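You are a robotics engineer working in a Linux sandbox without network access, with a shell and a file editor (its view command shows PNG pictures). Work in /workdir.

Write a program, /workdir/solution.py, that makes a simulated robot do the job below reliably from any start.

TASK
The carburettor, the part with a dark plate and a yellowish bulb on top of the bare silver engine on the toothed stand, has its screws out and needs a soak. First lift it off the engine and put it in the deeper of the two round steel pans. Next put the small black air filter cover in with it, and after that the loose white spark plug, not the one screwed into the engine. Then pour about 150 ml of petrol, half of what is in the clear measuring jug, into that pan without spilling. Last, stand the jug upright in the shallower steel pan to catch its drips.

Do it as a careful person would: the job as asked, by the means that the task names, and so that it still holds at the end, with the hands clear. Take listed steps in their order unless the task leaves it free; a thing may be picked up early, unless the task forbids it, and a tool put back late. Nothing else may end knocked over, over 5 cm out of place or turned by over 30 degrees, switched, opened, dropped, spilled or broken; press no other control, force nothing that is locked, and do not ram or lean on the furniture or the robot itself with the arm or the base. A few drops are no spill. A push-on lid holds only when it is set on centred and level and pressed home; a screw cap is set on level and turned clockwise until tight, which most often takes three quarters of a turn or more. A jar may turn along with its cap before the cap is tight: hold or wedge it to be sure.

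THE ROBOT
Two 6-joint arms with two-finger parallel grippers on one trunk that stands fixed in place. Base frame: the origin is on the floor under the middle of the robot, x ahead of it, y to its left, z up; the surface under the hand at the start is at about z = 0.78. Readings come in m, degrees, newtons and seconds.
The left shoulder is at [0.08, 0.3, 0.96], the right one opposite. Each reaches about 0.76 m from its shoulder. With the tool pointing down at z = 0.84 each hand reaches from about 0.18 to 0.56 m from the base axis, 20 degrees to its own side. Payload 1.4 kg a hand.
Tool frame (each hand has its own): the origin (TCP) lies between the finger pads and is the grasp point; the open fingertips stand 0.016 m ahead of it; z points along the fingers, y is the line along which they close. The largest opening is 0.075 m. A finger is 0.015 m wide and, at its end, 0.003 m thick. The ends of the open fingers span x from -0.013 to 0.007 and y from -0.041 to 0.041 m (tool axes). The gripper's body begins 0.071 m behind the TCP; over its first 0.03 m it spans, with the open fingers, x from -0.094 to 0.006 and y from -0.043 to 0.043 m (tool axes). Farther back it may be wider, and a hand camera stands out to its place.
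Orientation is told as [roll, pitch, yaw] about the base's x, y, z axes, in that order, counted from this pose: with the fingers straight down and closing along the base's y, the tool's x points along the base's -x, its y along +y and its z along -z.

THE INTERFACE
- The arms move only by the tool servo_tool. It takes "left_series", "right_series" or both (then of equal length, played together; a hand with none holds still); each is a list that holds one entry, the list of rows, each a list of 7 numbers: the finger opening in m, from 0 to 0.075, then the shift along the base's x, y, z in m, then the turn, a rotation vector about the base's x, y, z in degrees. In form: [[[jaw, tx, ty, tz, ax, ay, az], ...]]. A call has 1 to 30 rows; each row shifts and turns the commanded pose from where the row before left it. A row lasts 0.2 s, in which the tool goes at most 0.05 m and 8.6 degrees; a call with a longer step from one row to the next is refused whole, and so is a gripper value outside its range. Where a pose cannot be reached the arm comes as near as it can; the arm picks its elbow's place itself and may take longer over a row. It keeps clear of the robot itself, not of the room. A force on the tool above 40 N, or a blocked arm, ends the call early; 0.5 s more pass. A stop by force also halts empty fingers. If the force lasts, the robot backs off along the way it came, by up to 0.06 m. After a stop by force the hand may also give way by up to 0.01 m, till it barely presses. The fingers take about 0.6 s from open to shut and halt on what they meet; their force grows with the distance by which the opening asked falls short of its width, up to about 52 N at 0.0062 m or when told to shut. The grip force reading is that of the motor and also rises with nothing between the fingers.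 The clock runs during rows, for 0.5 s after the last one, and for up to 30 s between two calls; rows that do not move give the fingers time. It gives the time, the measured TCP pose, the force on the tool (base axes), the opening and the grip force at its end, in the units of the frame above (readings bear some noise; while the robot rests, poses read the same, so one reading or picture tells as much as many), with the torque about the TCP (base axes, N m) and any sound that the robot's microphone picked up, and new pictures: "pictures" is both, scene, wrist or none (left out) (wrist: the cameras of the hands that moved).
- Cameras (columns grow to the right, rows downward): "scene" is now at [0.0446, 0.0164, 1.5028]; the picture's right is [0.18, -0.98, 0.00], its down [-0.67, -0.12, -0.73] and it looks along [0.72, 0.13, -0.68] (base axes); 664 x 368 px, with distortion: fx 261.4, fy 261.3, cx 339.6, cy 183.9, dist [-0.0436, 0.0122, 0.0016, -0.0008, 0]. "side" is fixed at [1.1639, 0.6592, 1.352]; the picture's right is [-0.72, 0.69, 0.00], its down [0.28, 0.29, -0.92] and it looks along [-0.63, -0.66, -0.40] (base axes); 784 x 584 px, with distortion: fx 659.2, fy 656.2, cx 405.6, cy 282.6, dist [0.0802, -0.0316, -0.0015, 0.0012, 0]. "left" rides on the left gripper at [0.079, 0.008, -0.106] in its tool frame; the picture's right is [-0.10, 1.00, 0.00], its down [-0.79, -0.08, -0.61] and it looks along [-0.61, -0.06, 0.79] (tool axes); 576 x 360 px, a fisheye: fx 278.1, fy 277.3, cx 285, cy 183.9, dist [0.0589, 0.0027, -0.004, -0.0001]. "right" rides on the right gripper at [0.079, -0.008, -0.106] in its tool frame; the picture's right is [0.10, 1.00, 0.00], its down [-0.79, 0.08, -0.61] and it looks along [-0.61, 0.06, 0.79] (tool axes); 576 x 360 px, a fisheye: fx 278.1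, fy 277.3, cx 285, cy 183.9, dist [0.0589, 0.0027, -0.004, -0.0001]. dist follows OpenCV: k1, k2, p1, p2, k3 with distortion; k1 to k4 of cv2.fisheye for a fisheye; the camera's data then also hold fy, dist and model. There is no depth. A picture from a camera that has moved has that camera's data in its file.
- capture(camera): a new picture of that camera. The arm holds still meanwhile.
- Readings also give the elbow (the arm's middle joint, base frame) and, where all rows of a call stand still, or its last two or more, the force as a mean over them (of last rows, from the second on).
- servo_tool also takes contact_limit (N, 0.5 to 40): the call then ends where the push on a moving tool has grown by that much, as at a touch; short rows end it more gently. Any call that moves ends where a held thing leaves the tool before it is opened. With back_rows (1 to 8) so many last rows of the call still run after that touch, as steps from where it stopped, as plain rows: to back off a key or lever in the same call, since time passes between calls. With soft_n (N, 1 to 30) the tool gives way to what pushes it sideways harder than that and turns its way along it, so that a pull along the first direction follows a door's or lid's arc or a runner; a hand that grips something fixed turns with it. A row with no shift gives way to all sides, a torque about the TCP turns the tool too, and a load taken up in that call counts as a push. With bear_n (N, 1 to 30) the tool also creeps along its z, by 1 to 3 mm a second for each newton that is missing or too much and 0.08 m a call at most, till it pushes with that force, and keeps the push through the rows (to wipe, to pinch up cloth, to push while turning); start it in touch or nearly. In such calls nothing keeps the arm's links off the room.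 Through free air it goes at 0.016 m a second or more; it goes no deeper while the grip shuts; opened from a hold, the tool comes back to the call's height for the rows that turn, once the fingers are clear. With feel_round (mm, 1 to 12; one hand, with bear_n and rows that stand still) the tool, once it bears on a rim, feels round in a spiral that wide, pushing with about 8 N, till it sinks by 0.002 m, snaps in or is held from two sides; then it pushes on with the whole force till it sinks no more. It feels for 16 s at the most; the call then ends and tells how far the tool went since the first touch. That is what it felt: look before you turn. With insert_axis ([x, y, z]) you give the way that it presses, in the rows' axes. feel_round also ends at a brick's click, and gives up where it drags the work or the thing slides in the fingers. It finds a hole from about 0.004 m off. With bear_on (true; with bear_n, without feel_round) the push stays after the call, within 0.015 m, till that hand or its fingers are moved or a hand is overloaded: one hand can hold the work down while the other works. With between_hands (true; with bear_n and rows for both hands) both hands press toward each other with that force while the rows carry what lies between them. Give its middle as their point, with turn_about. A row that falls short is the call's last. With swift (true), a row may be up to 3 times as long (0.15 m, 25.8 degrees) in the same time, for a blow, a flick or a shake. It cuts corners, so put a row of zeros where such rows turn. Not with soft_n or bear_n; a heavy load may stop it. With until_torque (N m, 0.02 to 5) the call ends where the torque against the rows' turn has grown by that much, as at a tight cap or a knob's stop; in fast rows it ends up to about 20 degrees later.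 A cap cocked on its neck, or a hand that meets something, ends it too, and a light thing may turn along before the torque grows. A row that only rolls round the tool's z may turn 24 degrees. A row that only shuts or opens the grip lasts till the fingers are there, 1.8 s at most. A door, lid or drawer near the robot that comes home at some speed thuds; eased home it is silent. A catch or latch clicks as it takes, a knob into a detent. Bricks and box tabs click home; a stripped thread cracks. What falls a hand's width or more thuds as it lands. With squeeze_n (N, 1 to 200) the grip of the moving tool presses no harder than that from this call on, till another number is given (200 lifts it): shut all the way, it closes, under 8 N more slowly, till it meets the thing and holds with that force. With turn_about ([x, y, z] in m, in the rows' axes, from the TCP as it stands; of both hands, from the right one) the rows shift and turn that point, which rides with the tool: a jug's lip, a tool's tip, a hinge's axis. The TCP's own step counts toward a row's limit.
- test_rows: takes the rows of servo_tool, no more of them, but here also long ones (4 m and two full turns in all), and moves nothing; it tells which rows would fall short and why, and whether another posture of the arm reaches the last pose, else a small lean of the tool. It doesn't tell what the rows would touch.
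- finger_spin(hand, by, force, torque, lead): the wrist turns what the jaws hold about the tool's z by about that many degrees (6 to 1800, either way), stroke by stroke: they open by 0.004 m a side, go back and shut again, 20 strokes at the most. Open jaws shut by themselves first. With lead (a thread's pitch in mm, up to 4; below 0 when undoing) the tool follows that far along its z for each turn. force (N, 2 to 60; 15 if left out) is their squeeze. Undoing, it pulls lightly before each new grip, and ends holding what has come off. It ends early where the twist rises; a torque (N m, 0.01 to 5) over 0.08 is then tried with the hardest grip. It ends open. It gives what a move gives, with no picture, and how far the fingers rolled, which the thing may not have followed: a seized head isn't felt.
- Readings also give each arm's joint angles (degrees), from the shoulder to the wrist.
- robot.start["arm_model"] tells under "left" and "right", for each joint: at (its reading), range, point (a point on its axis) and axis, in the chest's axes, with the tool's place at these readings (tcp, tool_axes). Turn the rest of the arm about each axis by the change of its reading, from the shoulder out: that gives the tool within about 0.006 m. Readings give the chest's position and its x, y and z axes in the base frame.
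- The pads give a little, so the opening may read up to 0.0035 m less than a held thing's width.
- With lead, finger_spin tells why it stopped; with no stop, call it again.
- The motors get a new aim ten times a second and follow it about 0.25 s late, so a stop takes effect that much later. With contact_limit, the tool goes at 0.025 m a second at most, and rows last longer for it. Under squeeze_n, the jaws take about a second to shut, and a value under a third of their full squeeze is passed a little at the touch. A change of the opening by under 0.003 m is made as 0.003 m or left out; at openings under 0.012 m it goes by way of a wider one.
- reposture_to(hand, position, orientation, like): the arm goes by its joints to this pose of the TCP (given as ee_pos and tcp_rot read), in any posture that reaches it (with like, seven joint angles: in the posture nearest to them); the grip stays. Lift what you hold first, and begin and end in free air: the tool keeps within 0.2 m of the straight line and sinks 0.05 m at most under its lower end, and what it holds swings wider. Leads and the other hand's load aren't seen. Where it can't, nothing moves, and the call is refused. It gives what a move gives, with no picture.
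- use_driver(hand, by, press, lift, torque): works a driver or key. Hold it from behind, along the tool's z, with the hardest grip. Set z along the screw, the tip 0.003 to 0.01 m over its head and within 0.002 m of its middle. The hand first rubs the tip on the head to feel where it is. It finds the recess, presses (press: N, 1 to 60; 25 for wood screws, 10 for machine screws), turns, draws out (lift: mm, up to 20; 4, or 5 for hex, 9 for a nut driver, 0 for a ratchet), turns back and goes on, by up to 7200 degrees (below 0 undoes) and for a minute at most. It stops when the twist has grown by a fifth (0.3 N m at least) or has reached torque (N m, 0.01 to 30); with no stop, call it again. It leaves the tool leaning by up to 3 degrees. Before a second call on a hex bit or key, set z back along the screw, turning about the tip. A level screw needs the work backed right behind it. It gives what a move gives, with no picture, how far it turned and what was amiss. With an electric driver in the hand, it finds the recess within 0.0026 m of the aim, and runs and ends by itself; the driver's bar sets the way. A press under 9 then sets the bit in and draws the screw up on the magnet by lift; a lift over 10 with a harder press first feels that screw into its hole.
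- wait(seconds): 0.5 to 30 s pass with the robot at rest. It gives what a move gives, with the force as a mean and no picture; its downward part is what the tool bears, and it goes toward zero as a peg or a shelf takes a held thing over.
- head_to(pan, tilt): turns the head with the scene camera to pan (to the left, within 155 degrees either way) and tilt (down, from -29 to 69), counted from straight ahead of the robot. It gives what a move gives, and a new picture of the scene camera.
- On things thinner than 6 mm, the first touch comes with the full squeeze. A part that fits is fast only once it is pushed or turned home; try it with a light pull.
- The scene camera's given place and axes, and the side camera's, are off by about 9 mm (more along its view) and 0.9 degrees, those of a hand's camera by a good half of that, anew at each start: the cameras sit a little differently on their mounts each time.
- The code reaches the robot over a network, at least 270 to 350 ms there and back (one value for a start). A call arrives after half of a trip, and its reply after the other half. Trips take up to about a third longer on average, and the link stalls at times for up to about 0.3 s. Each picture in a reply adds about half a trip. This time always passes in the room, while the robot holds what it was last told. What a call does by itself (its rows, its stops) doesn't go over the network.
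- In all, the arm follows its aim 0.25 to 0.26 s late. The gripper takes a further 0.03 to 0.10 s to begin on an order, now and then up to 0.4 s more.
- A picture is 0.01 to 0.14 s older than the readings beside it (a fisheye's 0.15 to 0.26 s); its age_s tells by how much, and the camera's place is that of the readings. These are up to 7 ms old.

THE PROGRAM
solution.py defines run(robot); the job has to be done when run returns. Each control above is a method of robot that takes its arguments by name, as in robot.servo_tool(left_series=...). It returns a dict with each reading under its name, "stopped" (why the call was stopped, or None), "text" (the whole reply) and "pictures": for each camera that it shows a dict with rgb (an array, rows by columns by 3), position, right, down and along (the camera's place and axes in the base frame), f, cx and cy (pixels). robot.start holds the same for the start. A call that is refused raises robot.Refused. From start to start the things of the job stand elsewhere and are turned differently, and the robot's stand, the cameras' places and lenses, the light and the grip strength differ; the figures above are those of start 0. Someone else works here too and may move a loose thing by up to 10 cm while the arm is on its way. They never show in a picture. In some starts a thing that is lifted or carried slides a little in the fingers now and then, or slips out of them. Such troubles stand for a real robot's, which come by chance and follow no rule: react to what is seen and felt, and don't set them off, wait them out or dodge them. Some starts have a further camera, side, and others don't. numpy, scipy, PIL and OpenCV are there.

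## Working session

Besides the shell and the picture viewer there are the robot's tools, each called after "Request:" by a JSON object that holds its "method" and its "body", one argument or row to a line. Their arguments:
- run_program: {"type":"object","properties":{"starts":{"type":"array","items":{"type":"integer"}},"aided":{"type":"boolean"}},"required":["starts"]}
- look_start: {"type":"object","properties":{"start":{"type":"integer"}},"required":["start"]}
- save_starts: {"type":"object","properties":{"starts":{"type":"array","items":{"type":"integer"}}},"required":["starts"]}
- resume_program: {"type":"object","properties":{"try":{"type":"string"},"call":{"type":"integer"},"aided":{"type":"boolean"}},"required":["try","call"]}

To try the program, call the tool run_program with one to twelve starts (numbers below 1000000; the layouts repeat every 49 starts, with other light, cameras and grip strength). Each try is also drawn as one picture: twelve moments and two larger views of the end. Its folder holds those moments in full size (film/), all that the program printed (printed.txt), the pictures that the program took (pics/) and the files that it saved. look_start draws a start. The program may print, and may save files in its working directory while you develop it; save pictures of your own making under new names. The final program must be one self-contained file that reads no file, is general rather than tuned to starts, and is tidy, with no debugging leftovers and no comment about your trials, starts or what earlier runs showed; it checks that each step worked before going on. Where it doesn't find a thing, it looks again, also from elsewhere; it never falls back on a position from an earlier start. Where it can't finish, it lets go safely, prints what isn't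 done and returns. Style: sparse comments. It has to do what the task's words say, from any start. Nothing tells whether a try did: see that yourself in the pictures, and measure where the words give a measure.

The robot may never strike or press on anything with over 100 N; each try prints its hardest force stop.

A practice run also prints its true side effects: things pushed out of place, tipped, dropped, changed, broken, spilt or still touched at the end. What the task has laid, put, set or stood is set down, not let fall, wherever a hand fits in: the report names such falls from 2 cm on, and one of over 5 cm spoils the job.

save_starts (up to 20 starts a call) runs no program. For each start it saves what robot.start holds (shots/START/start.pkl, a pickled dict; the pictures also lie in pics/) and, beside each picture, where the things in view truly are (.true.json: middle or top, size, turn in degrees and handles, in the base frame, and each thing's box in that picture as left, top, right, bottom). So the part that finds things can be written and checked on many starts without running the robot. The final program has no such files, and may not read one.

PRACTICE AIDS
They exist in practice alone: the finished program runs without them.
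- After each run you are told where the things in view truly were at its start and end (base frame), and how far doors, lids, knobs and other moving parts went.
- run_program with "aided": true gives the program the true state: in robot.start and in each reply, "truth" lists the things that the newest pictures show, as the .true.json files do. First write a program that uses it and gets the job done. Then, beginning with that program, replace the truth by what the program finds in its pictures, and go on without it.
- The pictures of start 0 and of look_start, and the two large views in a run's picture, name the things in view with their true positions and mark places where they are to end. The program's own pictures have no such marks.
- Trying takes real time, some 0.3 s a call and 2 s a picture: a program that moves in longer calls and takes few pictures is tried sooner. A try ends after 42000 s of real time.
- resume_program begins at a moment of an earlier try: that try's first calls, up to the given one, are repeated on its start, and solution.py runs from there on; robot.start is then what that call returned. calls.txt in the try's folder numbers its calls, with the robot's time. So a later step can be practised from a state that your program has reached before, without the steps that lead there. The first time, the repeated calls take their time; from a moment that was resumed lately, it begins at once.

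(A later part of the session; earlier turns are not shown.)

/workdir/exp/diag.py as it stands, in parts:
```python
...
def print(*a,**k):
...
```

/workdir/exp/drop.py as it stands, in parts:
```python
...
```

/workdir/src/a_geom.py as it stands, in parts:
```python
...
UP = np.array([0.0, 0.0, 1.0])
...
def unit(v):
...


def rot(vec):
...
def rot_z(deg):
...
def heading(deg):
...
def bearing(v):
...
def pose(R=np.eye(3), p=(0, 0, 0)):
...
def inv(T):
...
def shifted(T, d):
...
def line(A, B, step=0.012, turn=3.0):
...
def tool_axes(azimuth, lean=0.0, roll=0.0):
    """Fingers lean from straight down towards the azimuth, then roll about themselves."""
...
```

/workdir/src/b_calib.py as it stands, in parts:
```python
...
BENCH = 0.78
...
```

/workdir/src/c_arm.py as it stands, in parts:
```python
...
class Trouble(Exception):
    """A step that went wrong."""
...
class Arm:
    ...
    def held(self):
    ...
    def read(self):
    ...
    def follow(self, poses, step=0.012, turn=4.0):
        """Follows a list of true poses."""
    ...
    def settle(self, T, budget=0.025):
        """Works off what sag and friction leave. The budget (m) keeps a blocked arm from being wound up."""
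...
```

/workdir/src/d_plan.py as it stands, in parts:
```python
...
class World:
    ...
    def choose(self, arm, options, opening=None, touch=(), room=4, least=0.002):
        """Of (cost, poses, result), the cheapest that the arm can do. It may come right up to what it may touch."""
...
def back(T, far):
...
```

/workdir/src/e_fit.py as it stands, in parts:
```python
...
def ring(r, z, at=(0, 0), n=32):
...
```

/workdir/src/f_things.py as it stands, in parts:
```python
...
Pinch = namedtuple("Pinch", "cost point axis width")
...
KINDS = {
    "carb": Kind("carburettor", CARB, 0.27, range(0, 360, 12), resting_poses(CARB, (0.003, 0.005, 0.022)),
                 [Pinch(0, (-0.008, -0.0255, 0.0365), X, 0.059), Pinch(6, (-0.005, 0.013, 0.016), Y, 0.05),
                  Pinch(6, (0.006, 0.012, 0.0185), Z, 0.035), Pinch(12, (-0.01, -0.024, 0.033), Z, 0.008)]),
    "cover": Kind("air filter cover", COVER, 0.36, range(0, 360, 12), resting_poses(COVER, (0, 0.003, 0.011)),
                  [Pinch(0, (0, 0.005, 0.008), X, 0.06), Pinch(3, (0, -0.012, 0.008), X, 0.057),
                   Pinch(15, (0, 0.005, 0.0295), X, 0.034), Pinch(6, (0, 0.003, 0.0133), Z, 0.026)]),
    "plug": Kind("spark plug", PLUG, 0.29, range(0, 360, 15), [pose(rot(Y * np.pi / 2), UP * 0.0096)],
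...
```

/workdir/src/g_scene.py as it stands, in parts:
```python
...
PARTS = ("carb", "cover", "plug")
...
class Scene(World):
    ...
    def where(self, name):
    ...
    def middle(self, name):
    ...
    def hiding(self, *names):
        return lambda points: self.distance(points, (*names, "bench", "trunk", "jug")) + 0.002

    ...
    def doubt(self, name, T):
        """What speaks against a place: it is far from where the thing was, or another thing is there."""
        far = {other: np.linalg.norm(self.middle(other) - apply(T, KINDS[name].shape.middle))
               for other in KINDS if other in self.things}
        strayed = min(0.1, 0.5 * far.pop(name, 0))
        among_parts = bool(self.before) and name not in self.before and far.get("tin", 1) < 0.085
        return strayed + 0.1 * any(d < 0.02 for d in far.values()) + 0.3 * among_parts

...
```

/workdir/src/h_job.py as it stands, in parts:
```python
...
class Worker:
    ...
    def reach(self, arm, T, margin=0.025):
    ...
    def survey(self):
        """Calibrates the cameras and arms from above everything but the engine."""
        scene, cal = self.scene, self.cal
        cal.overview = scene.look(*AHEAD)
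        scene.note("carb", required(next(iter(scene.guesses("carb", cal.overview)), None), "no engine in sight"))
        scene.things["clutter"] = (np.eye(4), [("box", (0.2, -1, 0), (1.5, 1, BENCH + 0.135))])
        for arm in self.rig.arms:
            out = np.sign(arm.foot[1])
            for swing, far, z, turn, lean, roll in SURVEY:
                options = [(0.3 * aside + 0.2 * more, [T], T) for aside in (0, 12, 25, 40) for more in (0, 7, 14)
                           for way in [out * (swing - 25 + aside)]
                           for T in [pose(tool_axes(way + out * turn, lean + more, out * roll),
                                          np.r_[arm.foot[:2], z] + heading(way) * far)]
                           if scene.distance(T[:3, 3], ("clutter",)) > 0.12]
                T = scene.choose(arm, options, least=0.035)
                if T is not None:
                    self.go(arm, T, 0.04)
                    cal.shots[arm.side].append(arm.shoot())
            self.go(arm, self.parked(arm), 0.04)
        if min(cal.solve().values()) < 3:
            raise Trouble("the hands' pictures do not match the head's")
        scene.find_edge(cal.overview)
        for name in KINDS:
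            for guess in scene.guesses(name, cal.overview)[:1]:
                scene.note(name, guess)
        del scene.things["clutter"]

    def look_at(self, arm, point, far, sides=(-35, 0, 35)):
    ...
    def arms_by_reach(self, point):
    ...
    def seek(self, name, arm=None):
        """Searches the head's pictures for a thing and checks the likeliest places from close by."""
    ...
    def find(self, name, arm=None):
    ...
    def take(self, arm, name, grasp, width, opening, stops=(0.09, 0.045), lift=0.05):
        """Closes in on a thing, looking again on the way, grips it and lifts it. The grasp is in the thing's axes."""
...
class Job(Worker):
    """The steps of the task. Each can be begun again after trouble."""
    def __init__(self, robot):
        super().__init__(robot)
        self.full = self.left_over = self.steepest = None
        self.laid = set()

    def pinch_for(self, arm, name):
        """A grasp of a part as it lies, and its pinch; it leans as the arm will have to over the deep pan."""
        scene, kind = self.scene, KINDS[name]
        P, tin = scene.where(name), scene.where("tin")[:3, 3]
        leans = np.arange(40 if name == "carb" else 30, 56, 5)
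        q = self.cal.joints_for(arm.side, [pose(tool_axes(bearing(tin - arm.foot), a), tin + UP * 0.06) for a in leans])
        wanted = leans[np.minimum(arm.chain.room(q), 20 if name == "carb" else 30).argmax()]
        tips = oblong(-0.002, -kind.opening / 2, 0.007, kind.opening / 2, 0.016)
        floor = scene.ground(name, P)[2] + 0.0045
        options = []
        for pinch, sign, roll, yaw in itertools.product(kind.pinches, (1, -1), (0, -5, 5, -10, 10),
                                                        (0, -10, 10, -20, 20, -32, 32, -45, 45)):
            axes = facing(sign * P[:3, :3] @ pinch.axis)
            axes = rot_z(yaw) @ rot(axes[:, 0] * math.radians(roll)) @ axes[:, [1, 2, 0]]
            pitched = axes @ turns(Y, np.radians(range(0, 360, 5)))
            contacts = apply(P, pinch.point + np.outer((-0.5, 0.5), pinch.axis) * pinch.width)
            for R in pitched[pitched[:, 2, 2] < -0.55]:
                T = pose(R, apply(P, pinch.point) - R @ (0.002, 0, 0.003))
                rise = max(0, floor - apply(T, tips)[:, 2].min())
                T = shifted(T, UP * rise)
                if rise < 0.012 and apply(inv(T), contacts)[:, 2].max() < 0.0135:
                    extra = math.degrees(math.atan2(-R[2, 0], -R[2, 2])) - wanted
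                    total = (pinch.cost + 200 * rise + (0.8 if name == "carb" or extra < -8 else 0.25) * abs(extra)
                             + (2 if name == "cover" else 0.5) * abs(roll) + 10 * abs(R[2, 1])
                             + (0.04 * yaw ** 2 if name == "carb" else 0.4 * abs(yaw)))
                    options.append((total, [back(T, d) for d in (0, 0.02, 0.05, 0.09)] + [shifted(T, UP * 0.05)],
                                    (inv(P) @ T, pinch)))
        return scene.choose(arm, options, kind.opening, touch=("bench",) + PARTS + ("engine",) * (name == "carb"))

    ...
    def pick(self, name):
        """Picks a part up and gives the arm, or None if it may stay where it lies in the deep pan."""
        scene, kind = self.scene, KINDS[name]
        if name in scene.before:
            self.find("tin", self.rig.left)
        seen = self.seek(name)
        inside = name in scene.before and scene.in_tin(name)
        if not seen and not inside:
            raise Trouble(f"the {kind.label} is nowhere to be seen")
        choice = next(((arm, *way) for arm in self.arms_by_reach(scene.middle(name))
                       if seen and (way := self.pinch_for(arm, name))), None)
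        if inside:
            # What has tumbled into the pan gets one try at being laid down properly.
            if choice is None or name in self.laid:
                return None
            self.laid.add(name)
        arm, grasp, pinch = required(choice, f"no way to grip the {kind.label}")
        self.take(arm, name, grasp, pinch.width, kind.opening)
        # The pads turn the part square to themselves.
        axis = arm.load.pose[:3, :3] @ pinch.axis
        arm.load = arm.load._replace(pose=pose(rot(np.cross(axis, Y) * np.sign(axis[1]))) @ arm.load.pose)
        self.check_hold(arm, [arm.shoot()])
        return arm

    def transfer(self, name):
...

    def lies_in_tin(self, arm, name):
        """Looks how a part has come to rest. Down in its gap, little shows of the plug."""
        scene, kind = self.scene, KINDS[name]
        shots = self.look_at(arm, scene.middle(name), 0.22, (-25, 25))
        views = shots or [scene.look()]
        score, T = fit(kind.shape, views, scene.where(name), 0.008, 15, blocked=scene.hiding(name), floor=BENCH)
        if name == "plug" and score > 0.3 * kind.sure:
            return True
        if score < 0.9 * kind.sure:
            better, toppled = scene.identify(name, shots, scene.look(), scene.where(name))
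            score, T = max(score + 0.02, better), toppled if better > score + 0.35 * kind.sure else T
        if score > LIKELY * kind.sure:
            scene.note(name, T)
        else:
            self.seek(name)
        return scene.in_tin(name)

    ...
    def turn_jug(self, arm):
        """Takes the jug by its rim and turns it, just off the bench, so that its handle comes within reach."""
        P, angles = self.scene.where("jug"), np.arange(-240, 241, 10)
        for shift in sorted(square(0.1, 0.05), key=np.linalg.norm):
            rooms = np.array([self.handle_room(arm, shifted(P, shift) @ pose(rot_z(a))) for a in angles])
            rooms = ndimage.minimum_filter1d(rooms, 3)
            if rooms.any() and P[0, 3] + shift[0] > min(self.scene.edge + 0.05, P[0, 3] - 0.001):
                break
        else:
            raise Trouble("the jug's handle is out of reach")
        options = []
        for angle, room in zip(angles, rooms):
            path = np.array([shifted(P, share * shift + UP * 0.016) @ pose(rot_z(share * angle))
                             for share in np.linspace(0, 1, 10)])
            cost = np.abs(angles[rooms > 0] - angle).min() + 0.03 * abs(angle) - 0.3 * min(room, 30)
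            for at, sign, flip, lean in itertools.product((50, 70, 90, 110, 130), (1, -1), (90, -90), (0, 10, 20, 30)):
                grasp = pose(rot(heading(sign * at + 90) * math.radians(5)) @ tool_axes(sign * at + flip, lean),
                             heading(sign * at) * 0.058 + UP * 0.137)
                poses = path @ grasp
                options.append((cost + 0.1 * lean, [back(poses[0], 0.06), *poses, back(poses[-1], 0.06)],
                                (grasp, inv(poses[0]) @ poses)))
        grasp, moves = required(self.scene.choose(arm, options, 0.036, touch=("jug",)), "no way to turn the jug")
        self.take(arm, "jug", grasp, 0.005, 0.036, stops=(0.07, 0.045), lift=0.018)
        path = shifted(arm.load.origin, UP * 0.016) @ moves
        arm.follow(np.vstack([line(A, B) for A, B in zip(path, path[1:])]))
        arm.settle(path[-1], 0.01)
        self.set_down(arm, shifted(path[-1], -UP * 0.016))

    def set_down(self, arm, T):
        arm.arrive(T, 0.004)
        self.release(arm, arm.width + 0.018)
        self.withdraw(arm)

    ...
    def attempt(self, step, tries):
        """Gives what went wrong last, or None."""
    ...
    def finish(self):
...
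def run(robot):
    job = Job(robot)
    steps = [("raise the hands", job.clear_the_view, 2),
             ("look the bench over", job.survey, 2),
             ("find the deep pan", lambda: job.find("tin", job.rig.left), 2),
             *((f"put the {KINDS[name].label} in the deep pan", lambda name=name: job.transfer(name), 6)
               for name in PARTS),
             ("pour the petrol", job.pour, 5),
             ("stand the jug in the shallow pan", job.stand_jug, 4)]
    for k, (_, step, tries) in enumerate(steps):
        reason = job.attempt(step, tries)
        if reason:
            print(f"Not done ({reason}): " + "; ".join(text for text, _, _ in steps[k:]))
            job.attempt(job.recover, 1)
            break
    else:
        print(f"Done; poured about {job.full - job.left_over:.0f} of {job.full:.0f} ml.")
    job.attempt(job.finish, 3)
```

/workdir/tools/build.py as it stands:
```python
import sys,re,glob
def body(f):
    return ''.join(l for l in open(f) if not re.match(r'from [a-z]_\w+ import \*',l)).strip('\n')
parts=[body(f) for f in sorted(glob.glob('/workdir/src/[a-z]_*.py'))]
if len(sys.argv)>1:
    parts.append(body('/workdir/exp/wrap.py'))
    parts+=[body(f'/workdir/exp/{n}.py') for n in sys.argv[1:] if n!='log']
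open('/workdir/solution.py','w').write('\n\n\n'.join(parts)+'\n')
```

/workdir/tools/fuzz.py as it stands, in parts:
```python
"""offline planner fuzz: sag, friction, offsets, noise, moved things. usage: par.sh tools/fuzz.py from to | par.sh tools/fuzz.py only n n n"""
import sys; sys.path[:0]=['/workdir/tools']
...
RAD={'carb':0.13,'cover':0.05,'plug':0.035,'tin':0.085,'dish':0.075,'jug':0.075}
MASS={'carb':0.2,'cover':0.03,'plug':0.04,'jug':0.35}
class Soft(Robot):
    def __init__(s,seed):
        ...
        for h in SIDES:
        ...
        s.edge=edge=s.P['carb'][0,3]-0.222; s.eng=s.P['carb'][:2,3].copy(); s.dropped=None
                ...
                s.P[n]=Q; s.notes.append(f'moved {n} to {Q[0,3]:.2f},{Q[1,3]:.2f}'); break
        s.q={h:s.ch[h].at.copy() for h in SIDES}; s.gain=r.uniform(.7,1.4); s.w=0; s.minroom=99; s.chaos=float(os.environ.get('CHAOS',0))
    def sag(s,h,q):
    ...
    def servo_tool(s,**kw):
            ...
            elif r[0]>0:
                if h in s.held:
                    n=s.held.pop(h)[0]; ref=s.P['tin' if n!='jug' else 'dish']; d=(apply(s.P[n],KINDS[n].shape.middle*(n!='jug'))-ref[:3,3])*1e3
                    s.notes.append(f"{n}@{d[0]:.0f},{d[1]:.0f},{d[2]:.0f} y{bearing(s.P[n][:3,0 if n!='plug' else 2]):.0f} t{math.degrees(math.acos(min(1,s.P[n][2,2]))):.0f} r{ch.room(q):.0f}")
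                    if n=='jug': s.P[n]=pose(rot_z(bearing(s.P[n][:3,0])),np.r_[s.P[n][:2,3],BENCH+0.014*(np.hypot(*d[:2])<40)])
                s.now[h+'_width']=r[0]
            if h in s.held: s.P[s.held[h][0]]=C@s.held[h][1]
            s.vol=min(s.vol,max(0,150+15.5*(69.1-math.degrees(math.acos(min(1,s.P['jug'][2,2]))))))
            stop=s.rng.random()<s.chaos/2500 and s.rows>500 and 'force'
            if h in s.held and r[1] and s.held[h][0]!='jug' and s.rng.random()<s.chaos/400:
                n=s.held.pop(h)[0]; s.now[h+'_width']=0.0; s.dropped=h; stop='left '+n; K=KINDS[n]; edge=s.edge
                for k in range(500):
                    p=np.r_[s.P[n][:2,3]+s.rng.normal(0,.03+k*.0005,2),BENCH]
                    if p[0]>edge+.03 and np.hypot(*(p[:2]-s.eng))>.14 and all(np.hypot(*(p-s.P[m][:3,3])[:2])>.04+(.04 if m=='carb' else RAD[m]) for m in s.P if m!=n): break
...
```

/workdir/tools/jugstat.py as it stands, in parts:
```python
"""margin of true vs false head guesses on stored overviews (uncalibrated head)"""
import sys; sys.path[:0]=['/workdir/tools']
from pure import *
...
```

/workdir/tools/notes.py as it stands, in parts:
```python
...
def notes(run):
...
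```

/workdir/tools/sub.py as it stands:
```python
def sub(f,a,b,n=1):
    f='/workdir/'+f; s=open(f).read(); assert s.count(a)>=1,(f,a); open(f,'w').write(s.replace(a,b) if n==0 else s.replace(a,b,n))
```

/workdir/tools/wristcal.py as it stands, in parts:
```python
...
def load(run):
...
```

```bash
cd /workdir; cp -r src old/src_031; cat > /tmp/ed.py <<'E'
import sys; sys.path[:0]=['/workdir/tools']
from sub import sub
g,h,f='src/g_scene.py','src/h_job.py','src/f_things.py'
sub(g,'(*names, "bench", "trunk", "jug")) + 0.002','(*names, "bench", "trunk", "clutter", "jug")) + 0.002')
sub(g,'''"""What speaks against a place: it is far from where the thing was, or another thing is there."""''',
      '''"""What speaks against a place: it is far from where the thing was, off the bench, or taken."""''')
sub(g,'return strayed + 0.1 * any(d < 0.02 for d in far.values()) + 0.3 * among_parts',
      'return strayed + 0.1 * (T[0, 3] < self.edge or any(d < 0.02 for d in far.values())) + 0.3 * among_parts')
sub(f,'Pinch(15, (0, 0.005, 0.0295), X, 0.034)','Pinch(15, (0, 0.005, 0.031), X, 0.034)')
sub(h,'''        del scene.things["clutter"]
''','''        # The clear jug is easy to mistake from afar, and no arm may go low before its place is sure.
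        self.seek("jug", self.rig.right)
        del scene.things["clutter"]
''')
sub(h,'''        self.full = self.left_over = self.steepest = None
''','''        self.full = self.left_over = self.steepest = self.home = None
''')
sub(h,'''        if name in scene.before:
            self.find("tin", self.rig.left)
''','''        if name in scene.before:
            self.home = self.home or tuple(scene.middle("tin"))
            self.find("tin", self.rig.left)
''')
sub(h,'''    def lies_in_tin(self, arm, name):''','''    def restore_pan(self):
        """Moves the deep pan back to where it stood before a falling part knocked it."""
        self.finish()
        self.find("tin")
        shift = (self.home - self.scene.middle("tin")) * (1, 1, 0)
        ways = [(500 * short, shift - short * unit(shift), 0) for short in (0, 0.01, 0.02)]
        if any(self.move_by_rim(arm, "tin", range(0, 360, 15), ways) for arm in self.arms_by_reach(self.home)):
            self.find("tin")
        if self.pan_astray():
            raise Trouble("the deep pan is not back in its place")

    def pan_astray(self):
        return self.home and math.dist(self.home, self.scene.middle("tin")) > 0.03

    def put_in_pan(self, name):
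        self.transfer(name)
        if self.pan_astray() and self.attempt(self.restore_pan, 2):
            self.attempt(self.recover, 1)
            self.attempt(self.finish, 2)

    def lies_in_tin(self, arm, name):''')
s=open(h).read(); a=s.index('        options = []\n        for angle, room in zip(angles, rooms):'); b=s.index('    def set_down(self')
s=s[:a]+'''        ways = [(np.abs(angles[rooms > 0] - angle).min() + 0.03 * abs(angle) - 0.3 * min(room, 30), shift, angle)
                for angle, room in zip(angles, rooms)]
        if not self.move_by_rim(arm, "jug", [*range(50, 131, 20), *range(-130, -49, 20)], ways):
            raise Trouble("no way to turn the jug")

    def move_by_rim(self, arm, name, bearings, ways):
        """Moves a vessel just off the bench by the best (cost, shift, turn). Tells whether the arm can do any."""
        P, options = self.scene.where(name), []
        radius, height = np.subtract(KINDS[name].shape.solids[0][2], (0.0008, 0.0075))
        for cost, shift, angle in ways:
            path = np.array([shifted(P, share * shift + UP * 0.016) @ pose(rot_z(share * angle))
                             for share in np.linspace(0, 1, 10)])
            for at, flip, lean in itertools.product(bearings, (90, -90), (0, 10, 20, 30)):
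                grasp = pose(rot(heading(at + 90) * math.radians(5)) @ tool_axes(at + flip, lean),
                             heading(at) * radius + UP * height)
                poses = path @ grasp
                options.append((cost + 0.1 * lean, [back(poses[0], 0.06), *poses, back(poses[-1], 0.06)],
                                (grasp, inv(poses[0]) @ poses)))
        choice = self.scene.choose(arm, options, 0.036, touch=(name,))
        if choice is None:
            return False
        grasp, moves = choice
        self.take(arm, name, grasp, 0.005, 0.036, stops=(0.07, 0.045), lift=0.018)
        path = shifted(arm.load.origin, UP * 0.016) @ moves
        arm.follow(np.vstack([line(A, B) for A, B in zip(path, path[1:])]))
        arm.settle(path[-1], 0.01)
        self.set_down(arm, shifted(path[-1], -UP * 0.016))
        return True

'''+s[b:]
open(h,'w').write(s)
sub(h,'"""Takes the jug by its rim and turns it, just off the bench, so that its handle comes within reach."""','"""Turns the jug so that its handle comes within reach."""')
sub(h,'job.transfer(name), 6)','job.put_in_pan(name), 6)')
E
python /tmp/ed.py; cat exp/wrap.py; cat drops.json | head -c 600
```

```text
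import pickle, traceback, time
np.set_printoptions(precision=4,suppress=True,linewidth=170)
LOG=[]; TRUTH={}; NOTES=[]
class Spy:
    def __init__(s,r):
        s.r=r; s.start=r.start; s.Refused=r.Refused; LOG.append(('start',{},r.start)); s.upd(r.start)
    def upd(s,o):
        for t in o.get('truth') or []: TRUTH[t['name']]=t
    def __getattr__(s,n):
        f=getattr(s.r,n)
        def g(**kw):
            o=f(**kw); o['real']=time.time(); LOG.append((n,kw,o)); s.upd(o)
            if o.get('stopped'): print(f'   [{len(LOG)-1}] stopped:',o['stopped'][:200])
            return o
        return g
_run=globals().get('run')
def run(robot):
    t=time.process_time(); t0=time.time()
    try: (globals().get('main') or _run)(Spy(robot))
    except Exception: print(traceback.format_exc())
    finally:
        P=[p for n,k,o in LOG for p in (o.get('pictures') or {}).values()]; B=[cv2.imencode('.png',np.asarray(p.pop('rgb'),np.uint8))[1] for p in P]
        for i in range(0,len(B),40): pickle.dump(B[i:i+40],open(f'img{i//40}.pkl','wb'))
        pickle.dump(LOG,open('log.pkl','wb')); pickle.dump(NOTES,open('notes.pkl','wb')); print('cpu',round(time.process_time()-t),'real',round(time.time()-t0))
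{"113":{"only":"parts","cover_at":70},"115":{"only":"parts","cover_at":50,"plug_at":50},"116":{"only":"parts","carb_at":80,"cover_at":95},"119":{"only":"parts","carb_at":120,"cover_at":120,"plug_at":100},"127":{"only":"parts","carb_at":50,"cover_at":60}}
```

```bash
cd /workdir; cat > /tmp/ed.py <<'E'
import sys; sys.path[:0]=['/workdir/tools']
from sub import sub
g,h,f='src/g_scene.py','src/h_job.py','src/f_things.py'
sub(h,'''        if any(self.move_by_rim(arm, "tin", range(0, 360, 15), ways) for arm in self.arms_by_reach(self.home)):''',
'''        if any(self.move_by_rim(arm, "tin", ring(0.079, 0.048, n=24), ways) for arm in self.arms_by_reach(self.home)):''')
sub(h,'''"jug", [*range(50, 131, 20), *range(-130, -49, 20)], ways):''','''"jug", [heading(a) * 0.058 + UP * 0.137 for a in np.r_[50:131:20, 230:311:20]], ways):''')
sub(h,'''        if not self.move_by_rim(arm, "jug", [heading(a) * 0.058 + UP * 0.137 for a in np.r_[50:131:20, 230:311:20]], ways):''',
'''        spots = [heading(at) * 0.058 + UP * 0.137 for at in np.r_[50:131:20, 230:311:20]]
        if not self.move_by_rim(arm, "jug", spots, ways):''')
sub(h,'def move_by_rim(self, arm, name, bearings, ways):','def move_by_rim(self, arm, name, spots, ways):')
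sub(h,'''        radius, height = np.subtract(KINDS[name].shape.solids[0][2], (0.0008, 0.0075))
''','')
sub(h,'''            for at, flip, lean in itertools.product(bearings, (90, -90), (0, 10, 20, 30)):
                grasp = pose(rot(heading(at + 90) * math.radians(5)) @ tool_axes(at + flip, lean),
                             heading(at) * radius + UP * height)
''','''            for spot, flip, lean in itertools.product(spots, (90, -90), (0, 10, 20, 30)):
                at = bearing(spot)
                grasp = pose(rot(heading(at + 90) * math.radians(5)) @ tool_axes(at + flip, lean), spot)
''')
z='tools/fuzz.py'
sub(z,"'jug':0.35}","'jug':0.35,'tin':0.35}")
sub(z,"            if h in s.held: s.P[s.held[h][0]]=C@s.held[h][1]\n","""            if h in s.held:
                if s.held[h][0]=='tin':
                    D=C@s.held[h][1]@inv(s.P['tin'])
                    for m in PARTS:
                        if np.hypot(*(s.P[m]-s.P['tin'])[:2,3])<.07: s.P[m]=D@s.P[m]
                s.P[s.held[h][0]]=C@s.held[h][1]
""")
sub(z,"                    if n=='jug': s.P[n]=","                    if n=='tin': s.P[n]=pose(p=np.r_[s.P[n][:2,3],BENCH]); s.notes.append(f'TINBACK {h} {np.hypot(*(s.P[n][:2,3]-s.tin0))*1e3:.0f}')\n                    if n=='jug': s.P[n]=")
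sub(z,"        s.q={h:s.ch[h].at.copy()","        s.tin0=s.P['tin'][:2,3].copy(); s.q={h:s.ch[h].at.copy()")
sub(z,"                for k in range(500):\n","""                for _ in range(50 if os.environ.get('KNOCK') else 0):
                    Q=shifted(s.P['tin'],heading(s.rng.uniform(-170,-10))*s.rng.uniform(.04,.13))
                    if Q[0,3]>edge+.05 and all(np.hypot(*(Q-s.P[m])[:2,3])>.16 for m in ('dish','jug')):
                        for m in PARTS:
                            if np.hypot(*(s.P[m]-s.P['tin'])[:2,3])<.07: s.P[m]=Q@inv(s.P['tin'])@s.P[m]
                        s.P['tin']=Q; stop+=f' KNOCK {Q[0,3]:.2f},{Q[1,3]:.2f}'; break
                for k in range(500):
""")
sub(z,"s.rng.random()<s.chaos/400:","s.rng.random()<s.chaos/400+0.03*bool(os.environ.get('KNOCK') and s.held[h][0]=='carb' and 'KNOCK' not in ''.join(s.notes)):")
sub(z,"s.held[h][0]!='jug' and","s.held[h][0] in PARTS and")
E
python /tmp/ed.py; cat >> exp/drop.py <<'E'
if 'home' in DROP:
    _pip=Job.put_in_pan
    def _pip2(s,n):
        if n==DROP.get('at','carb'): s.home=tuple(s.scene.middle('tin')+(*DROP['home'],0)); say('home',s.home)
        _pip(s,n)
    Job.put_in_pan=_pip2
E
time KNOCK=1 bash tools/fz.sh k 0 48; grep -o "TINBACK [a-z]* [0-9]*" fuzz/k.txt | cut -d' ' -f2- | tr '\n' ';'; grep -c KNOCK fuzz/k.txt
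```

```text
36 done of 48; FAR 1
s    0 L0 cpu 11 minroom 1 moved plug to 0.37,0.21; |left carb KNOCK 0.51,-0.12 0.66,0.33 t180|; |no way to grip the carburettor| x5; |Not done
s    1 L1 cpu 31 minroom 3 |left carb KNOCK 0.35,-0.23 0.52,0.26 t0|; carb; tin; TINBACK right 2; cover; |the cover has not stayed in the deep pan|; cover; |the cover has not stayed in the deep pan|; cover; |the cover has not stayed in the deep pan|; cover; |t
s    5 L5 cpu 13 minroom 3 |left carb KNOCK 0.37,-0.23 0.64,0.10 t31|; |no way to grip the carburettor| x5; |Not done
s    8 L8 cpu 12 minroom 5 moved cover to 0.58,0.44; |left carb KNOCK 0.36,-0.12 0.67,0.05 t31|; |no way to grip the carburettor| x5; |Not done
s   14 L14 cpu 12 minroom 4 |left carb KNOCK 0.39,-0.15 0.71,0.15 t180|; |no way to grip the carburettor| x5; |Not done
s   15 L15 cpu 33 minroom -5 moved dish to 0.57,-0.37; |left carb KNOCK 0.33,-0.14 0.60,0.06 t31|; carb; tin; TINBACK right 5; cover; |the cover has not stayed in the deep pan|; cover; |the cover has not stayed in the deep pan|; cover; |the cover has not staye
s   16 L16 cpu 14 minroom 3 |left carb KNOCK 0.44,-0.12 0.60,0.12 t180|; |no way to grip the carburettor| x5; |Not done
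s   18 L18 cpu 31 minroom 5 |left carb KNOCK 0.44,-0.19 0.49,0.03 t0|; |no way to grip the carburettor|; carb; tin; TINBACK right 3; cover; plug; jug x2; |Done; poured about 151 of 300 ml.|
s   22 L23 cpu 27 minroom 5 |left carb KNOCK 0.37,-0.21 0.51,-0.23 t0|; carb; |the deep pan is not back in its place|; tin; TINBACK right 4; cover; plug; jug x2; |Done; poured about 149 of 300 ml.|
s   27 L28 cpu 12 minroom 7 |left carb KNOCK 0.58,-0.16 0.67,0.36 t31|; |no way to grip the carburettor| x5; |Not done
s   31 L32 cpu 31 minroom -5 |left carb KNOCK 0.46,-0.18 0.64,0.24 t23|; carb; tin; TINBACK right 7; cover; |the cover has not stayed in the deep pan|; cover; |the cover has not stayed in the deep pan|; cover; |the cover has not stayed in the deep pan|; cover;
s   33 L34 cpu 11 minroom 4 |left carb KNOCK 0.42,-0.09 0.64,0.30 t180|; |no way to grip the carburettor| x5; |Not done
s   34 L35 cpu 24 minroom 0 moved cover to 0.41,0.37; |left carb KNOCK 0.44,-0.20 0.49,-0.02 t23|; carb; |the deep pan is not back in its place|; tin; TINBACK right 15; cover; plug; jug x3; |Done; poured about 147 of 300 ml.|
s   39 L40 cpu 12 minroom 4 |left carb KNOCK 0.49,-0.18 0.68,0.27 t31|; |no way to grip the carburettor| x5; |Not done
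s   41 L42 cpu 13 minroom 4 |left carb KNOCK 0.40,-0.17 0.71,0.09 t23|; |no way to grip the carburettor| x5; |Not done
s   42 L43 cpu 15 minroom 4 |left carb KNOCK 0.45,-0.15 0.59,0.06 t23|; |no way to grip the carburettor| x5; |Not done
right 2;right 3;right 3;right 3;right 11;right 2;right 8;right 23;right 23;right 2;right 5;right 3;right 3;right 3;right 3;right 27;right 4;right 3;right 2;right 1;right 3;right 8;right 7;right 4;right 15;right 0;right 1;right 1;right 17;right 2;right 3;41
real	8m46.708s
user	17m14.968s
sys	0m5.926s
```

```bash
cd /workdir; grep -E "^s +(1|15|31|22|34) " fuzz/k.txt | sed 's/vis [a-z]* [0-9.]* ; //g' | cut -c1-520
```

```text
s    1 L1 cpu 31 minroom 3 <carb p0 lean40 roll0 off0> ; |Trouble: left carb KNOCK 0.35,-0.23 0.52,0.26 t0| ; <carb p0 lean-25 roll-5 off11> ; carb@15,-17,46 y-50 t31 r16 ; tin@-0,0,27 y-19 t0 r33 ; TINBACK right 2 ; <cover p0 lean30 roll0 off0> ; cover@25,-4,96 y20 t0 r36 ; |Trouble: the air filter cover has not stayed in the deep pan| ; <cover p0 lean30 roll-0 off0> ; cover@24,-3,97 y-40 t0 r46 ; |Trouble: the air filter cover has not stayed in the deep pan| ; <cover p0 lean30 roll0 off0> ; cover@21,-4,97 y-40 t0
s   15 L15 cpu 33 minroom -5 moved dish to 0.57,-0.37 ; <carb p0 lean40 roll0 off0> ; |Trouble: left carb KNOCK 0.33,-0.14 0.60,0.06 t31| ; <carb p6 lean-15 roll49 off12> ; carb@-11,13,46 y-180 t31 r15 ; tin@0,0,27 y-1 t1 r43 ; TINBACK right 5 ; <cover p0 lean25 roll0 off0> ; cover@-8,-3,95 y-180 t12 r42 ; |Trouble: the air filter cover has not stayed in the deep pan| ; <cover p0 lean30 roll0 off0> ; cover@-8,-2,98 y180 t0 r47 ; |Trouble: the air filter cover has not stayed in the deep pan| ; <cover p0 lean30 roll-
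s   22 L23 cpu 27 minroom 5 <carb p0 lean40 roll0 off0> ; |Trouble: left carb KNOCK 0.37,-0.21 0.51,-0.23 t0| ; <carb p0 lean40 roll0 off10> ; carb@-9,12,26 y-170 t0 r24 ; |Trouble: the deep pan is not back in its place| ; tin@0,0,27 y107 t1 r43 ; TINBACK right 4 ; <cover p0 lean30 roll0 off0> ; cover@-11,6,61 y20 t0 r62 ; <plug p0 lean25 roll-0 off0> ; plug@51,-2,26 y20 t89 r42 ; jug@-236,-341,-3 y-85 t1 r46 ; jug@-3,-2,16 y-61 t4 r58 ; |Done; poured about 149 of 300 ml.|
s   31 L32 cpu 31 minroom -5 <carb p0 lean50 roll0 off0> ; |Trouble: left carb KNOCK 0.46,-0.18 0.64,0.24 t23| ; <carb p0 lean50 roll-5 off11> ; carb@-15,5,37 y-160 t23 r39 ; tin@0,0,27 y49 t1 r37 ; TINBACK right 7 ; <cover p0 lean40 roll0 off0> ; cover@-15,4,86 y-160 t0 r47 ; |Trouble: the air filter cover has not stayed in the deep pan| ; <cover p15 lean30 roll0 off32> ; cover@-20,5,88 y-160 t0 r38 ; |Trouble: the air filter cover has not stayed in the deep pan| ; <cover p15 lean30 roll-0 off32> ; cover@-21,5,86 
s   34 L35 cpu 24 minroom 0 moved cover to 0.41,0.37 ; <carb p0 lean40 roll0 off0> ; |Trouble: left carb KNOCK 0.44,-0.20 0.49,-0.02 t23| ; <carb p0 lean35 roll10 off14> ; carb@-7,11,24 y170 t0 r28 ; |Trouble: the deep pan is not back in its place| ; tin@0,0,27 y-10 t1 r42 ; TINBACK right 15 ; <cover p0 lean30 roll0 off0> ; cover@-14,12,60 y180 t0 r36 ; <plug p0 lean30 roll-0 off0> ; plug@48,7,35 y-61 t78 r46 ; jug@-119,-317,-6 y153 t0 r25 ; jug@-122,-316,-5 y-147 t1 r27 ; jug@-1,-3,11 y-68 t3 r51 ; |Done; poured a
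```

```bash
cd /workdir; cat > drops.json <<'E'
{"405":{"home":[0.02,0.06]},"406":{"only":"parts","home":[-0.01,-0.08]},"407":{"home":[0.04,0.04],"at":"plug"},"408":{"only":"parts","home":[0.0,-0.06],"at":"cover"}}
E
python tools/build.py diag drop
```

```text
(no output)
```

Request:
{"method": "run_program", "body": {
  "starts": [403,405,406,407,408],
  "aided": true
}}

```text
start 403: the program ran to its end; ended at 932 s after 369 calls; force stops 0; side effects: none; picture: runs/033_start403/film.png
truly, at the start (base frame, m): carburettor middle [0.512, 0.174, 1.049], turned -125.0 degrees; steel wash tin middle [0.411, -0.13, 0.809], turned 134.0 degrees; air filter cover middle [0.518, 0.405, 0.793], turned 162.0 degrees; new spark plug middle [0.35, 0.284, 0.789], turned -90.0 degrees; measuring jug middle [0.478, -0.408, 0.852], turned 1.0 degrees; screw dish middle [0.728, -0.109, 0.801], turned -175.0 degrees; starter cup middle [0.491, 0.187, 0.982], turned to 0.0 degrees (shut 0.0, open 360.0); sprocket engine stand middle [0.507, 0.165, 0.85], turned -90.0 degrees; bare engine middle [0.506, 0.18, 0.985], turned -125.0 degrees; choke lever middle [0.483, 0.198, 1.059], turned to 0.0 degrees (shut 0.0, open 40.0); intake block middle [0.517, 0.159, 1.021], turned -125.0 degrees; primer bulb middle [0.499, 0.133, 1.046], slid to -0.0 (shut 0.0, open 0.006); stop switch wire middle [0.589, 0.237, 0.992]; throttle lever middle [0.531, 0.138, 1.046], turned to -0.0 degrees (shut 0.0, open 60.0); spark plug middle [0.571, 0.113, 0.97], turned -125.0 degrees
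truly, at the end (base frame, m): carburettor middle [0.405, -0.124, 0.802], turned -174.0 degrees; steel wash tin middle [0.412, -0.128, 0.809], turned 131.0 degrees; air filter cover middle [0.392, -0.119, 0.834], turned 14.0 degrees; new spark plug middle [0.469, -0.148, 0.794], turned 0.0 degrees; measuring jug middle [0.678, -0.127, 0.866], turned -60.0 degrees; screw dish middle [0.676, -0.118, 0.801], turned -174.0 degrees
truly, parts that move: starter cup turns from 0 (shut) to 360 (open) degrees: 0 at the start, 0 to 0 on the way, 0 at the end; choke lever turns from 0 (shut) to 40 (open) degrees: 0 at the start, 0 to 0.1 on the way, 0.1 at the end; primer bulb slides from 0 (shut) to 6 (open) mm: -0 at the start, -0 to -0 on the way, -0 at the end; throttle lever turns from 0 (shut) to 60 (open) degrees: -0 at the start, -0 to -0 on the way, -0 at the end; toolbox hasp turns from 186 (shut) to 0 (open) degrees: -0 at the start, -0 to -0 on the way, -0 at the end
{}
Done; poured about 149 of 301 ml.
cpu 155 real 1755

start 405: the program ran to its end; ended at 1059 s after 407 calls; force stops 0; side effects: wash tin was pushed out of place; picture: runs/033_start405/film.png
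truly, at the start (base frame, m): carburettor middle [0.512, 0.224, 1.049], turned -125.0 degrees; steel wash tin middle [0.427, -0.019, 0.809], turned 86.0 degrees; air filter cover middle [0.398, 0.463, 0.793], turned 87.0 degrees; new spark plug middle [0.35, 0.334, 0.789], turned -90.0 degrees; measuring jug middle [0.414, -0.228, 0.852], turned 12.0 degrees; screw dish middle [0.627, -0.223, 0.801], turned -93.0 degrees; sprocket engine stand middle [0.507, 0.215, 0.85], turned -90.0 degrees; starter cup middle [0.491, 0.237, 0.982], turned to 0.0 degrees (shut 0.0, open 360.0); bare engine middle [0.506, 0.23, 0.985], turned -125.0 degrees; choke lever middle [0.483, 0.248, 1.059], turned to 0.0 degrees (shut 0.0, open 40.0); intake block middle [0.517, 0.209, 1.021], turned -125.0 degrees; primer bulb middle [0.499, 0.183, 1.046], slid to -0.0 (shut 0.0, open 0.006); throttle lever middle [0.531, 0.188, 1.046], turned to -0.0 degrees (shut 0.0, open 60.0); stop switch wire middle [0.589, 0.287, 0.992]; spark plug middle [0.571, 0.163, 0.97], turned -125.0 degrees; oily cotton rag middle [0.612, -0.588, 0.794]
truly, at the end (base frame, m): carburettor middle [0.444, 0.043, 0.802], turned -163.0 degrees; steel wash tin middle [0.452, 0.031, 0.809], turned 78.0 degrees; air filter cover middle [0.434, 0.04, 0.834], turned 18.0 degrees; new spark plug middle [0.48, -0.005, 0.793], turned -47.0 degrees; measuring jug middle [0.628, -0.238, 0.866], turned -76.0 degrees; screw dish middle [0.627, -0.223, 0.801], turned -93.0 degrees; starter cup middle [0.491, 0.237, 0.982], turned to 0.0 degrees (shut 0.0, open 360.0); bare engine middle [0.506, 0.23, 0.985], turned -125.0 degrees
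truly, parts that move: starter cup turns from 0 (shut) to 360 (open) degrees: 0 at the start, 0 to 0 on the way, 0 at the end; choke lever turns from 0 (shut) to 40 (open) degrees: 0 at the start, 0 to 0 on the way, 0 at the end; primer bulb slides from 0 (shut) to 6 (open) mm: -0 at the start, -0 to -0 on the way, -0 at the end; throttle lever turns from 0 (shut) to 60 (open) degrees: -0 at the start, -0 to -0 on the way, -0 at the end; toolbox hasp turns from 186 (shut) to 0 (open) degrees: -0 at the start, -0 to -0 on the way, -0 at the end
{'home': [0.02, 0.06]}
Done; poured about 148 of 311 ml.
cpu 169 real 1911

start 406: the program ran to its end; ended at 678 s after 254 calls; force stops 0; side effects: wash tin was pushed out of place; picture: runs/033_start406/film.png
truly, at the start (base frame, m): carburettor middle [0.562, 0.174, 1.049], turned -125.0 degrees; steel wash tin middle [0.431, -0.062, 0.809], turned -94.0 degrees; air filter cover middle [0.388, 0.415, 0.793], turned 30.0 degrees; new spark plug middle [0.4, 0.284, 0.789], turned -90.0 degrees; measuring jug middle [0.421, -0.33, 0.852], turned 115.0 degrees; screw dish middle [0.65, -0.048, 0.801], turned -90.0 degrees; sprocket engine stand middle [0.557, 0.165, 0.85], turned -90.0 degrees; starter cup middle [0.541, 0.187, 0.982], turned to 0.0 degrees (shut 0.0, open 360.0); bare engine middle [0.556, 0.18, 0.985], turned -125.0 degrees; choke lever middle [0.533, 0.198, 1.059], turned to 0.0 degrees (shut 0.0, open 40.0); intake block middle [0.567, 0.159, 1.021], turned -125.0 degrees; stop switch wire middle [0.639, 0.237, 0.992]; primer bulb middle [0.549, 0.133, 1.046], slid to -0.0 (shut 0.0, open 0.006); throttle lever middle [0.581, 0.138, 1.046], turned to -0.0 degrees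 (shut 0.0, open 60.0); spark plug middle [0.621, 0.113, 0.97], turned -125.0 degrees; oily cotton rag middle [0.662, -0.638, 0.794]
truly, at the end (base frame, m): carburettor middle [0.427, -0.136, 0.802], turned -173.0 degrees; steel wash tin middle [0.434, -0.138, 0.809], turned -102.0 degrees; air filter cover middle [0.414, -0.131, 0.834], turned 29.0 degrees; new spark plug middle [0.478, -0.153, 0.792], turned 17.0 degrees; measuring jug middle [0.421, -0.33, 0.852], turned 115.0 degrees; screw dish middle [0.65, -0.048, 0.801], turned -90.0 degrees
truly, parts that move: starter cup turns from 0 (shut) to 360 (open) degrees: 0 at the start, 0 to 0 on the way, 0 at the end; choke lever turns from 0 (shut) to 40 (open) degrees: 0 at the start, 0 to 0 on the way, 0 at the end; primer bulb slides from 0 (shut) to 6 (open) mm: -0 at the start, -0 to -0 on the way, -0 at the end; throttle lever turns from 0 (shut) to 60 (open) degrees: -0 at the start, -0 to -0 on the way, -0 at the end
{'only': 'parts', 'home': [-0.01, -0.08]}
Done; poured about 0 of 0 ml.
cpu 98 real 719

start 407: the program ran to its end; ended at 1037 s after 397 calls; force stops 0; side effects: none; picture: runs/033_start407/film.png
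truly, at the start (base frame, m): carburettor middle [0.462, 0.124, 1.049], turned -125.0 degrees; steel wash tin middle [0.375, -0.127, 0.809], turned -1.0 degrees; air filter cover middle [0.453, 0.349, 0.793], turned 179.0 degrees; new spark plug middle [0.3, 0.234, 0.789], turned -90.0 degrees; measuring jug middle [0.383, -0.447, 0.852], turned 32.0 degrees; screw dish middle [0.616, -0.346, 0.801], turned -142.0 degrees; starter cup middle [0.441, 0.137, 0.982], turned to 0.0 degrees (shut 0.0, open 360.0); sprocket engine stand middle [0.457, 0.115, 0.85], turned -90.0 degrees; bare engine middle [0.456, 0.13, 0.985], turned -125.0 degrees; stop switch wire middle [0.539, 0.187, 0.992]; choke lever middle [0.433, 0.148, 1.059], turned to 0.0 degrees (shut 0.0, open 40.0); intake block middle [0.467, 0.109, 1.021], turned -125.0 degrees; primer bulb middle [0.449, 0.083, 1.046], slid to -0.0 (shut 0.0, open 0.006); spark plug middle [0.521, 0.063, 0.97], turned -125.0 degrees; throttle lever middle [0.481, 0.088, 1.046], turned to -0.0 degrees (shut 0.0, open 60.0); oily cotton rag middle [0.562, -0.688, 0.794]
truly, at the end (base frame, m): carburettor middle [0.398, -0.092, 0.802], turned -161.0 degrees; steel wash tin middle [0.408, -0.092, 0.809], turned 3.0 degrees; air filter cover middle [0.392, -0.092, 0.834], turned -150.0 degrees; new spark plug middle [0.455, -0.094, 0.793], turned 142.0 degrees; measuring jug middle [0.618, -0.364, 0.866], turned -84.0 degrees; screw dish middle [0.616, -0.346, 0.801], turned -142.0 degrees
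truly, parts that move: starter cup turns from 0 (shut) to 360 (open) degrees: 0 at the start, 0 to 0 on the way, 0 at the end; choke lever turns from 0 (shut) to 40 (open) degrees: 0 at the start, 0 to 0 on the way, 0 at the end; primer bulb slides from 0 (shut) to 6 (open) mm: -0 at the start, -0 to -0 on the way, -0 at the end; throttle lever turns from 0 (shut) to 60 (open) degrees: -0 at the start, -0 to -0 on the way, -0 at the end; toolbox hasp turns from 186 (shut) to 0 (open) degrees: -0 at the start, -0 to -0 on the way, -0 at the end; toolbox lid turns from 0 (shut) to 180 (open) degrees: 180 at the start, 180 to 180 on the way, 180 at the end
{'home': [0.04, 0.04], 'at': 'plug'}
Done; poured about 147 of 301 ml.
cpu 153 real 1936

start 408: the program ran to its end; ended at 640 s after 243 calls; force stops 0; side effects: none; picture: runs/033_start408/film.png
truly, at the start (base frame, m): carburettor middle [0.462, 0.174, 1.049], turned -125.0 degrees; steel wash tin middle [0.406, -0.083, 0.809], turned -146.0 degrees; air filter cover middle [0.393, 0.416, 0.793], turned -17.0 degrees; new spark plug middle [0.3, 0.284, 0.789], turned -90.0 degrees; measuring jug middle [0.398, -0.351, 0.852], turned -6.0 degrees; screw dish middle [0.655, -0.214, 0.801], turned -142.0 degrees; sprocket engine stand middle [0.457, 0.165, 0.85], turned -90.0 degrees; starter cup middle [0.441, 0.187, 0.982], turned to 0.0 degrees (shut 0.0, open 360.0); bare engine middle [0.456, 0.18, 0.985], turned -125.0 degrees; choke lever middle [0.433, 0.198, 1.059], turned to 0.0 degrees (shut 0.0, open 40.0); intake block middle [0.467, 0.159, 1.021], turned -125.0 degrees; stop switch wire middle [0.539, 0.237, 0.992]; primer bulb middle [0.449, 0.133, 1.046], slid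 to -0.0 (shut 0.0, open 0.006); throttle lever middle [0.481, 0.138, 1.046], turned to -0.0 degrees (shut 0.0, open 60.0); spark plug middle [0.521, 0.113, 0.97], turned -125.0 degrees; oily cotton rag middle [0.562, -0.638, 0.794]
truly, at the end (base frame, m): carburettor middle [0.403, -0.131, 0.802], turned -155.0 degrees; steel wash tin middle [0.411, -0.132, 0.809], turned -136.0 degrees; air filter cover middle [0.393, -0.131, 0.834], turned -161.0 degrees; new spark plug middle [0.453, -0.141, 0.792], turned 12.0 degrees; measuring jug middle [0.398, -0.351, 0.852], turned -6.0 degrees; screw dish middle [0.655, -0.214, 0.801], turned -142.0 degrees; starter cup middle [0.441, 0.187, 0.982], turned to 0.0 degrees (shut 0.0, open 360.0); bare engine middle [0.456, 0.18, 0.985], turned -125.0 degrees
truly, parts that move: starter cup turns from 0 (shut) to 360 (open) degrees: 0 at the start, 0 to 0 on the way, 0 at the end; choke lever turns from 0 (shut) to 40 (open) degrees: 0 at the start, 0 to 0 on the way, 0 at the end; primer bulb slides from 0 (shut) to 6 (open) mm: -0 at the start, -0 to -0 on the way, -0 at the end; throttle lever turns from 0 (shut) to 60 (open) degrees: -0 at the start, -0 to -0 on the way, -0 at the end; toolbox hasp turns from 186 (shut) to 0 (open) degrees: -0 at the start, -0 to -0 on the way, -0 at the end
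{'only': 'parts', 'home': [0.0, -0.06], 'at': 'cover'}
Done; poured about 0 of 0 ml.
cpu 96 real 691
```

```bash
cd /workdir; grep -E "dish|jug|petrol" runs/033_start403/diag.txt | cut -c1-150; for r in 405 406 407 408; do grep -m1 "identify jug" runs/033_start$r/diag.txt; done; python - <<'E'
import pickle
log=pickle.load(open('/workdir/runs/033_start403/log.pkl','rb')); last=None
for i,(n,k,o) in enumerate(log):
    for t in o.get('truth') or []:
        if t['name']=='screw dish' and t['centre']!=last: last=t['centre']; print(i,n,last,o.get('time'))
        elif t['name']=='screw dish': seen=i
for r in (405,406,407,408):
    log=pickle.load(open(f'/workdir/runs/033_start{r}/log.pkl','rb'))
    print(r,[(i,o['left_width'],o['right_width']) for i,(n,k,o) in enumerate(log) if n=='wait' and k['seconds']==0.6])
E
```

```text
[46] identify jug 3 0.28 err 1,-3,1 yaw -1 tilt 1/0 guess err 2,-4,0 yaw -1 tilt 0/0 2s
[221] identify dish 3 0.22 err 55,6,-1 yaw 0 tilt 1/0 guess err 56,10,-1 yaw 0 tilt 0/0 0s
[231] identify dish 3 0.36 err 1,2,-1 yaw 0 tilt 1/0 guess err 4,2,-1 yaw 0 tilt 0/0 1s
[250] identify jug 3 0.28 err 1,-3,1 yaw -0 tilt 1/0 guess err 2,-0,0 yaw -1 tilt 0/0 2s
[255] track jug False was err 1,-3,1 yaw -0 tilt 1/0 now err -0,-3,3 yaw 1 tilt 1/0 2s
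[262] track jug False was err -0,-3,3 yaw 1 tilt 1/0 now err -1,-4,3 yaw -1 tilt 1/0 2s
[279] release jug [-212. -318.   80.]
[288] identify jug 3 0.39 err 1,-4,1 yaw 0 tilt 0/0 guess err -9,26,0 yaw -160 tilt 0/0 2s
[294] track jug False was err 1,-4,1 yaw 0 tilt 0/0 now err 0,-4,1 yaw -2 tilt 0/0 2s
[299] track jug False was err 0,-4,1 yaw -2 tilt 0/0 now err 1,-3,0 yaw -3 tilt 0/0 2s
[308] in_hand jug was err -4,-2,2 yaw -5 tilt 4/3 now err 1,-2,2 yaw -3 tilt 4/3 w 0.0097 1s
[323] in_hand jug was err 1,-3,2 yaw -3 tilt 46/45 now err 0,-2,2 yaw -3 tilt 46/45 w 0.0097 2s
[323] petrol 0.46 301 3s {'tilt': 45}
[327] in_hand jug was err 1,-2,3 yaw -4 tilt 50/50 now err 1,-1,3 yaw -4 tilt 50/50 w 0.0097 0s
[344] in_hand jug was err 0,-4,1 yaw -3 tilt 25/24 now err 1,-3,1 yaw -3 tilt 25/24 w 0.0097 2s
[344] petrol 0.36 151 3s {'tilt': 24}
[353] in_hand jug was err 1,-2,0 yaw -2 tilt 1/1 now err 0,-2,0 yaw -2 tilt 1/1 w 0.0097 0s
[353] track dish False was err 1,2,-1 yaw 0 tilt 1/0 now err 1,2,-1 yaw 0 tilt 1/0 1s
[360] release jug [  3. -20.  86.]
[369] after jug 3 0.31 was err -1,-4,0 yaw -3 tilt 0/0 now err 2,-2,1 yaw 1 tilt 1/0
[47] identify jug 3 0.23 err 1,-3,1 yaw 1 tilt 1/0 guess err 2,-4,0 yaw -12 tilt 0/0 2s
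[47] identify jug 3 0.33 err -0,-1,1 yaw 0 tilt 0/0 guess err -1,-1,0 yaw 5 tilt 0/0 3s
[46] identify jug 3 0.27 err -3,-2,1 yaw -1 tilt 1/0 guess err -1,-3,0 yaw -8 tilt 0/0 3s
[47] identify jug 3 0.25 err -0,-1,1 yaw -1 tilt 0/0 guess err -3,3,0 yaw 6 tilt 0/0 2s
0 start [0.728, -0.109, 0.801] 0.0
220 servo_tool [0.676, -0.118, 0.801] 593.2
405 [(85, 0.0683, 0.0751), (92, 0.0585, 0.0751), (139, 0.0058, 0.0751), (182, 0.0561, 0.0751), (233, 0.0207, 0.0751), (302, 0.0272, 0.0041), (341, 0.0272, 0.0099)]
406 [(89, 0.0589, 0.075), (135, 0.0718, 0.0046), (180, 0.0563, 0.0221), (227, 0.0202, 0.0221)]
407 [(83, 0.0588, 0.075), (138, 0.0594, 0.075), (189, 0.0202, 0.075), (239, 0.0272, 0.0062), (301, 0.0272, 0.0039), (335, 0.0272, 0.0098)]
408 [(80, 0.0588, 0.0749), (126, 0.059, 0.0749), (175, 0.072, 0.0046), (217, 0.0202, 0.0223)]
```

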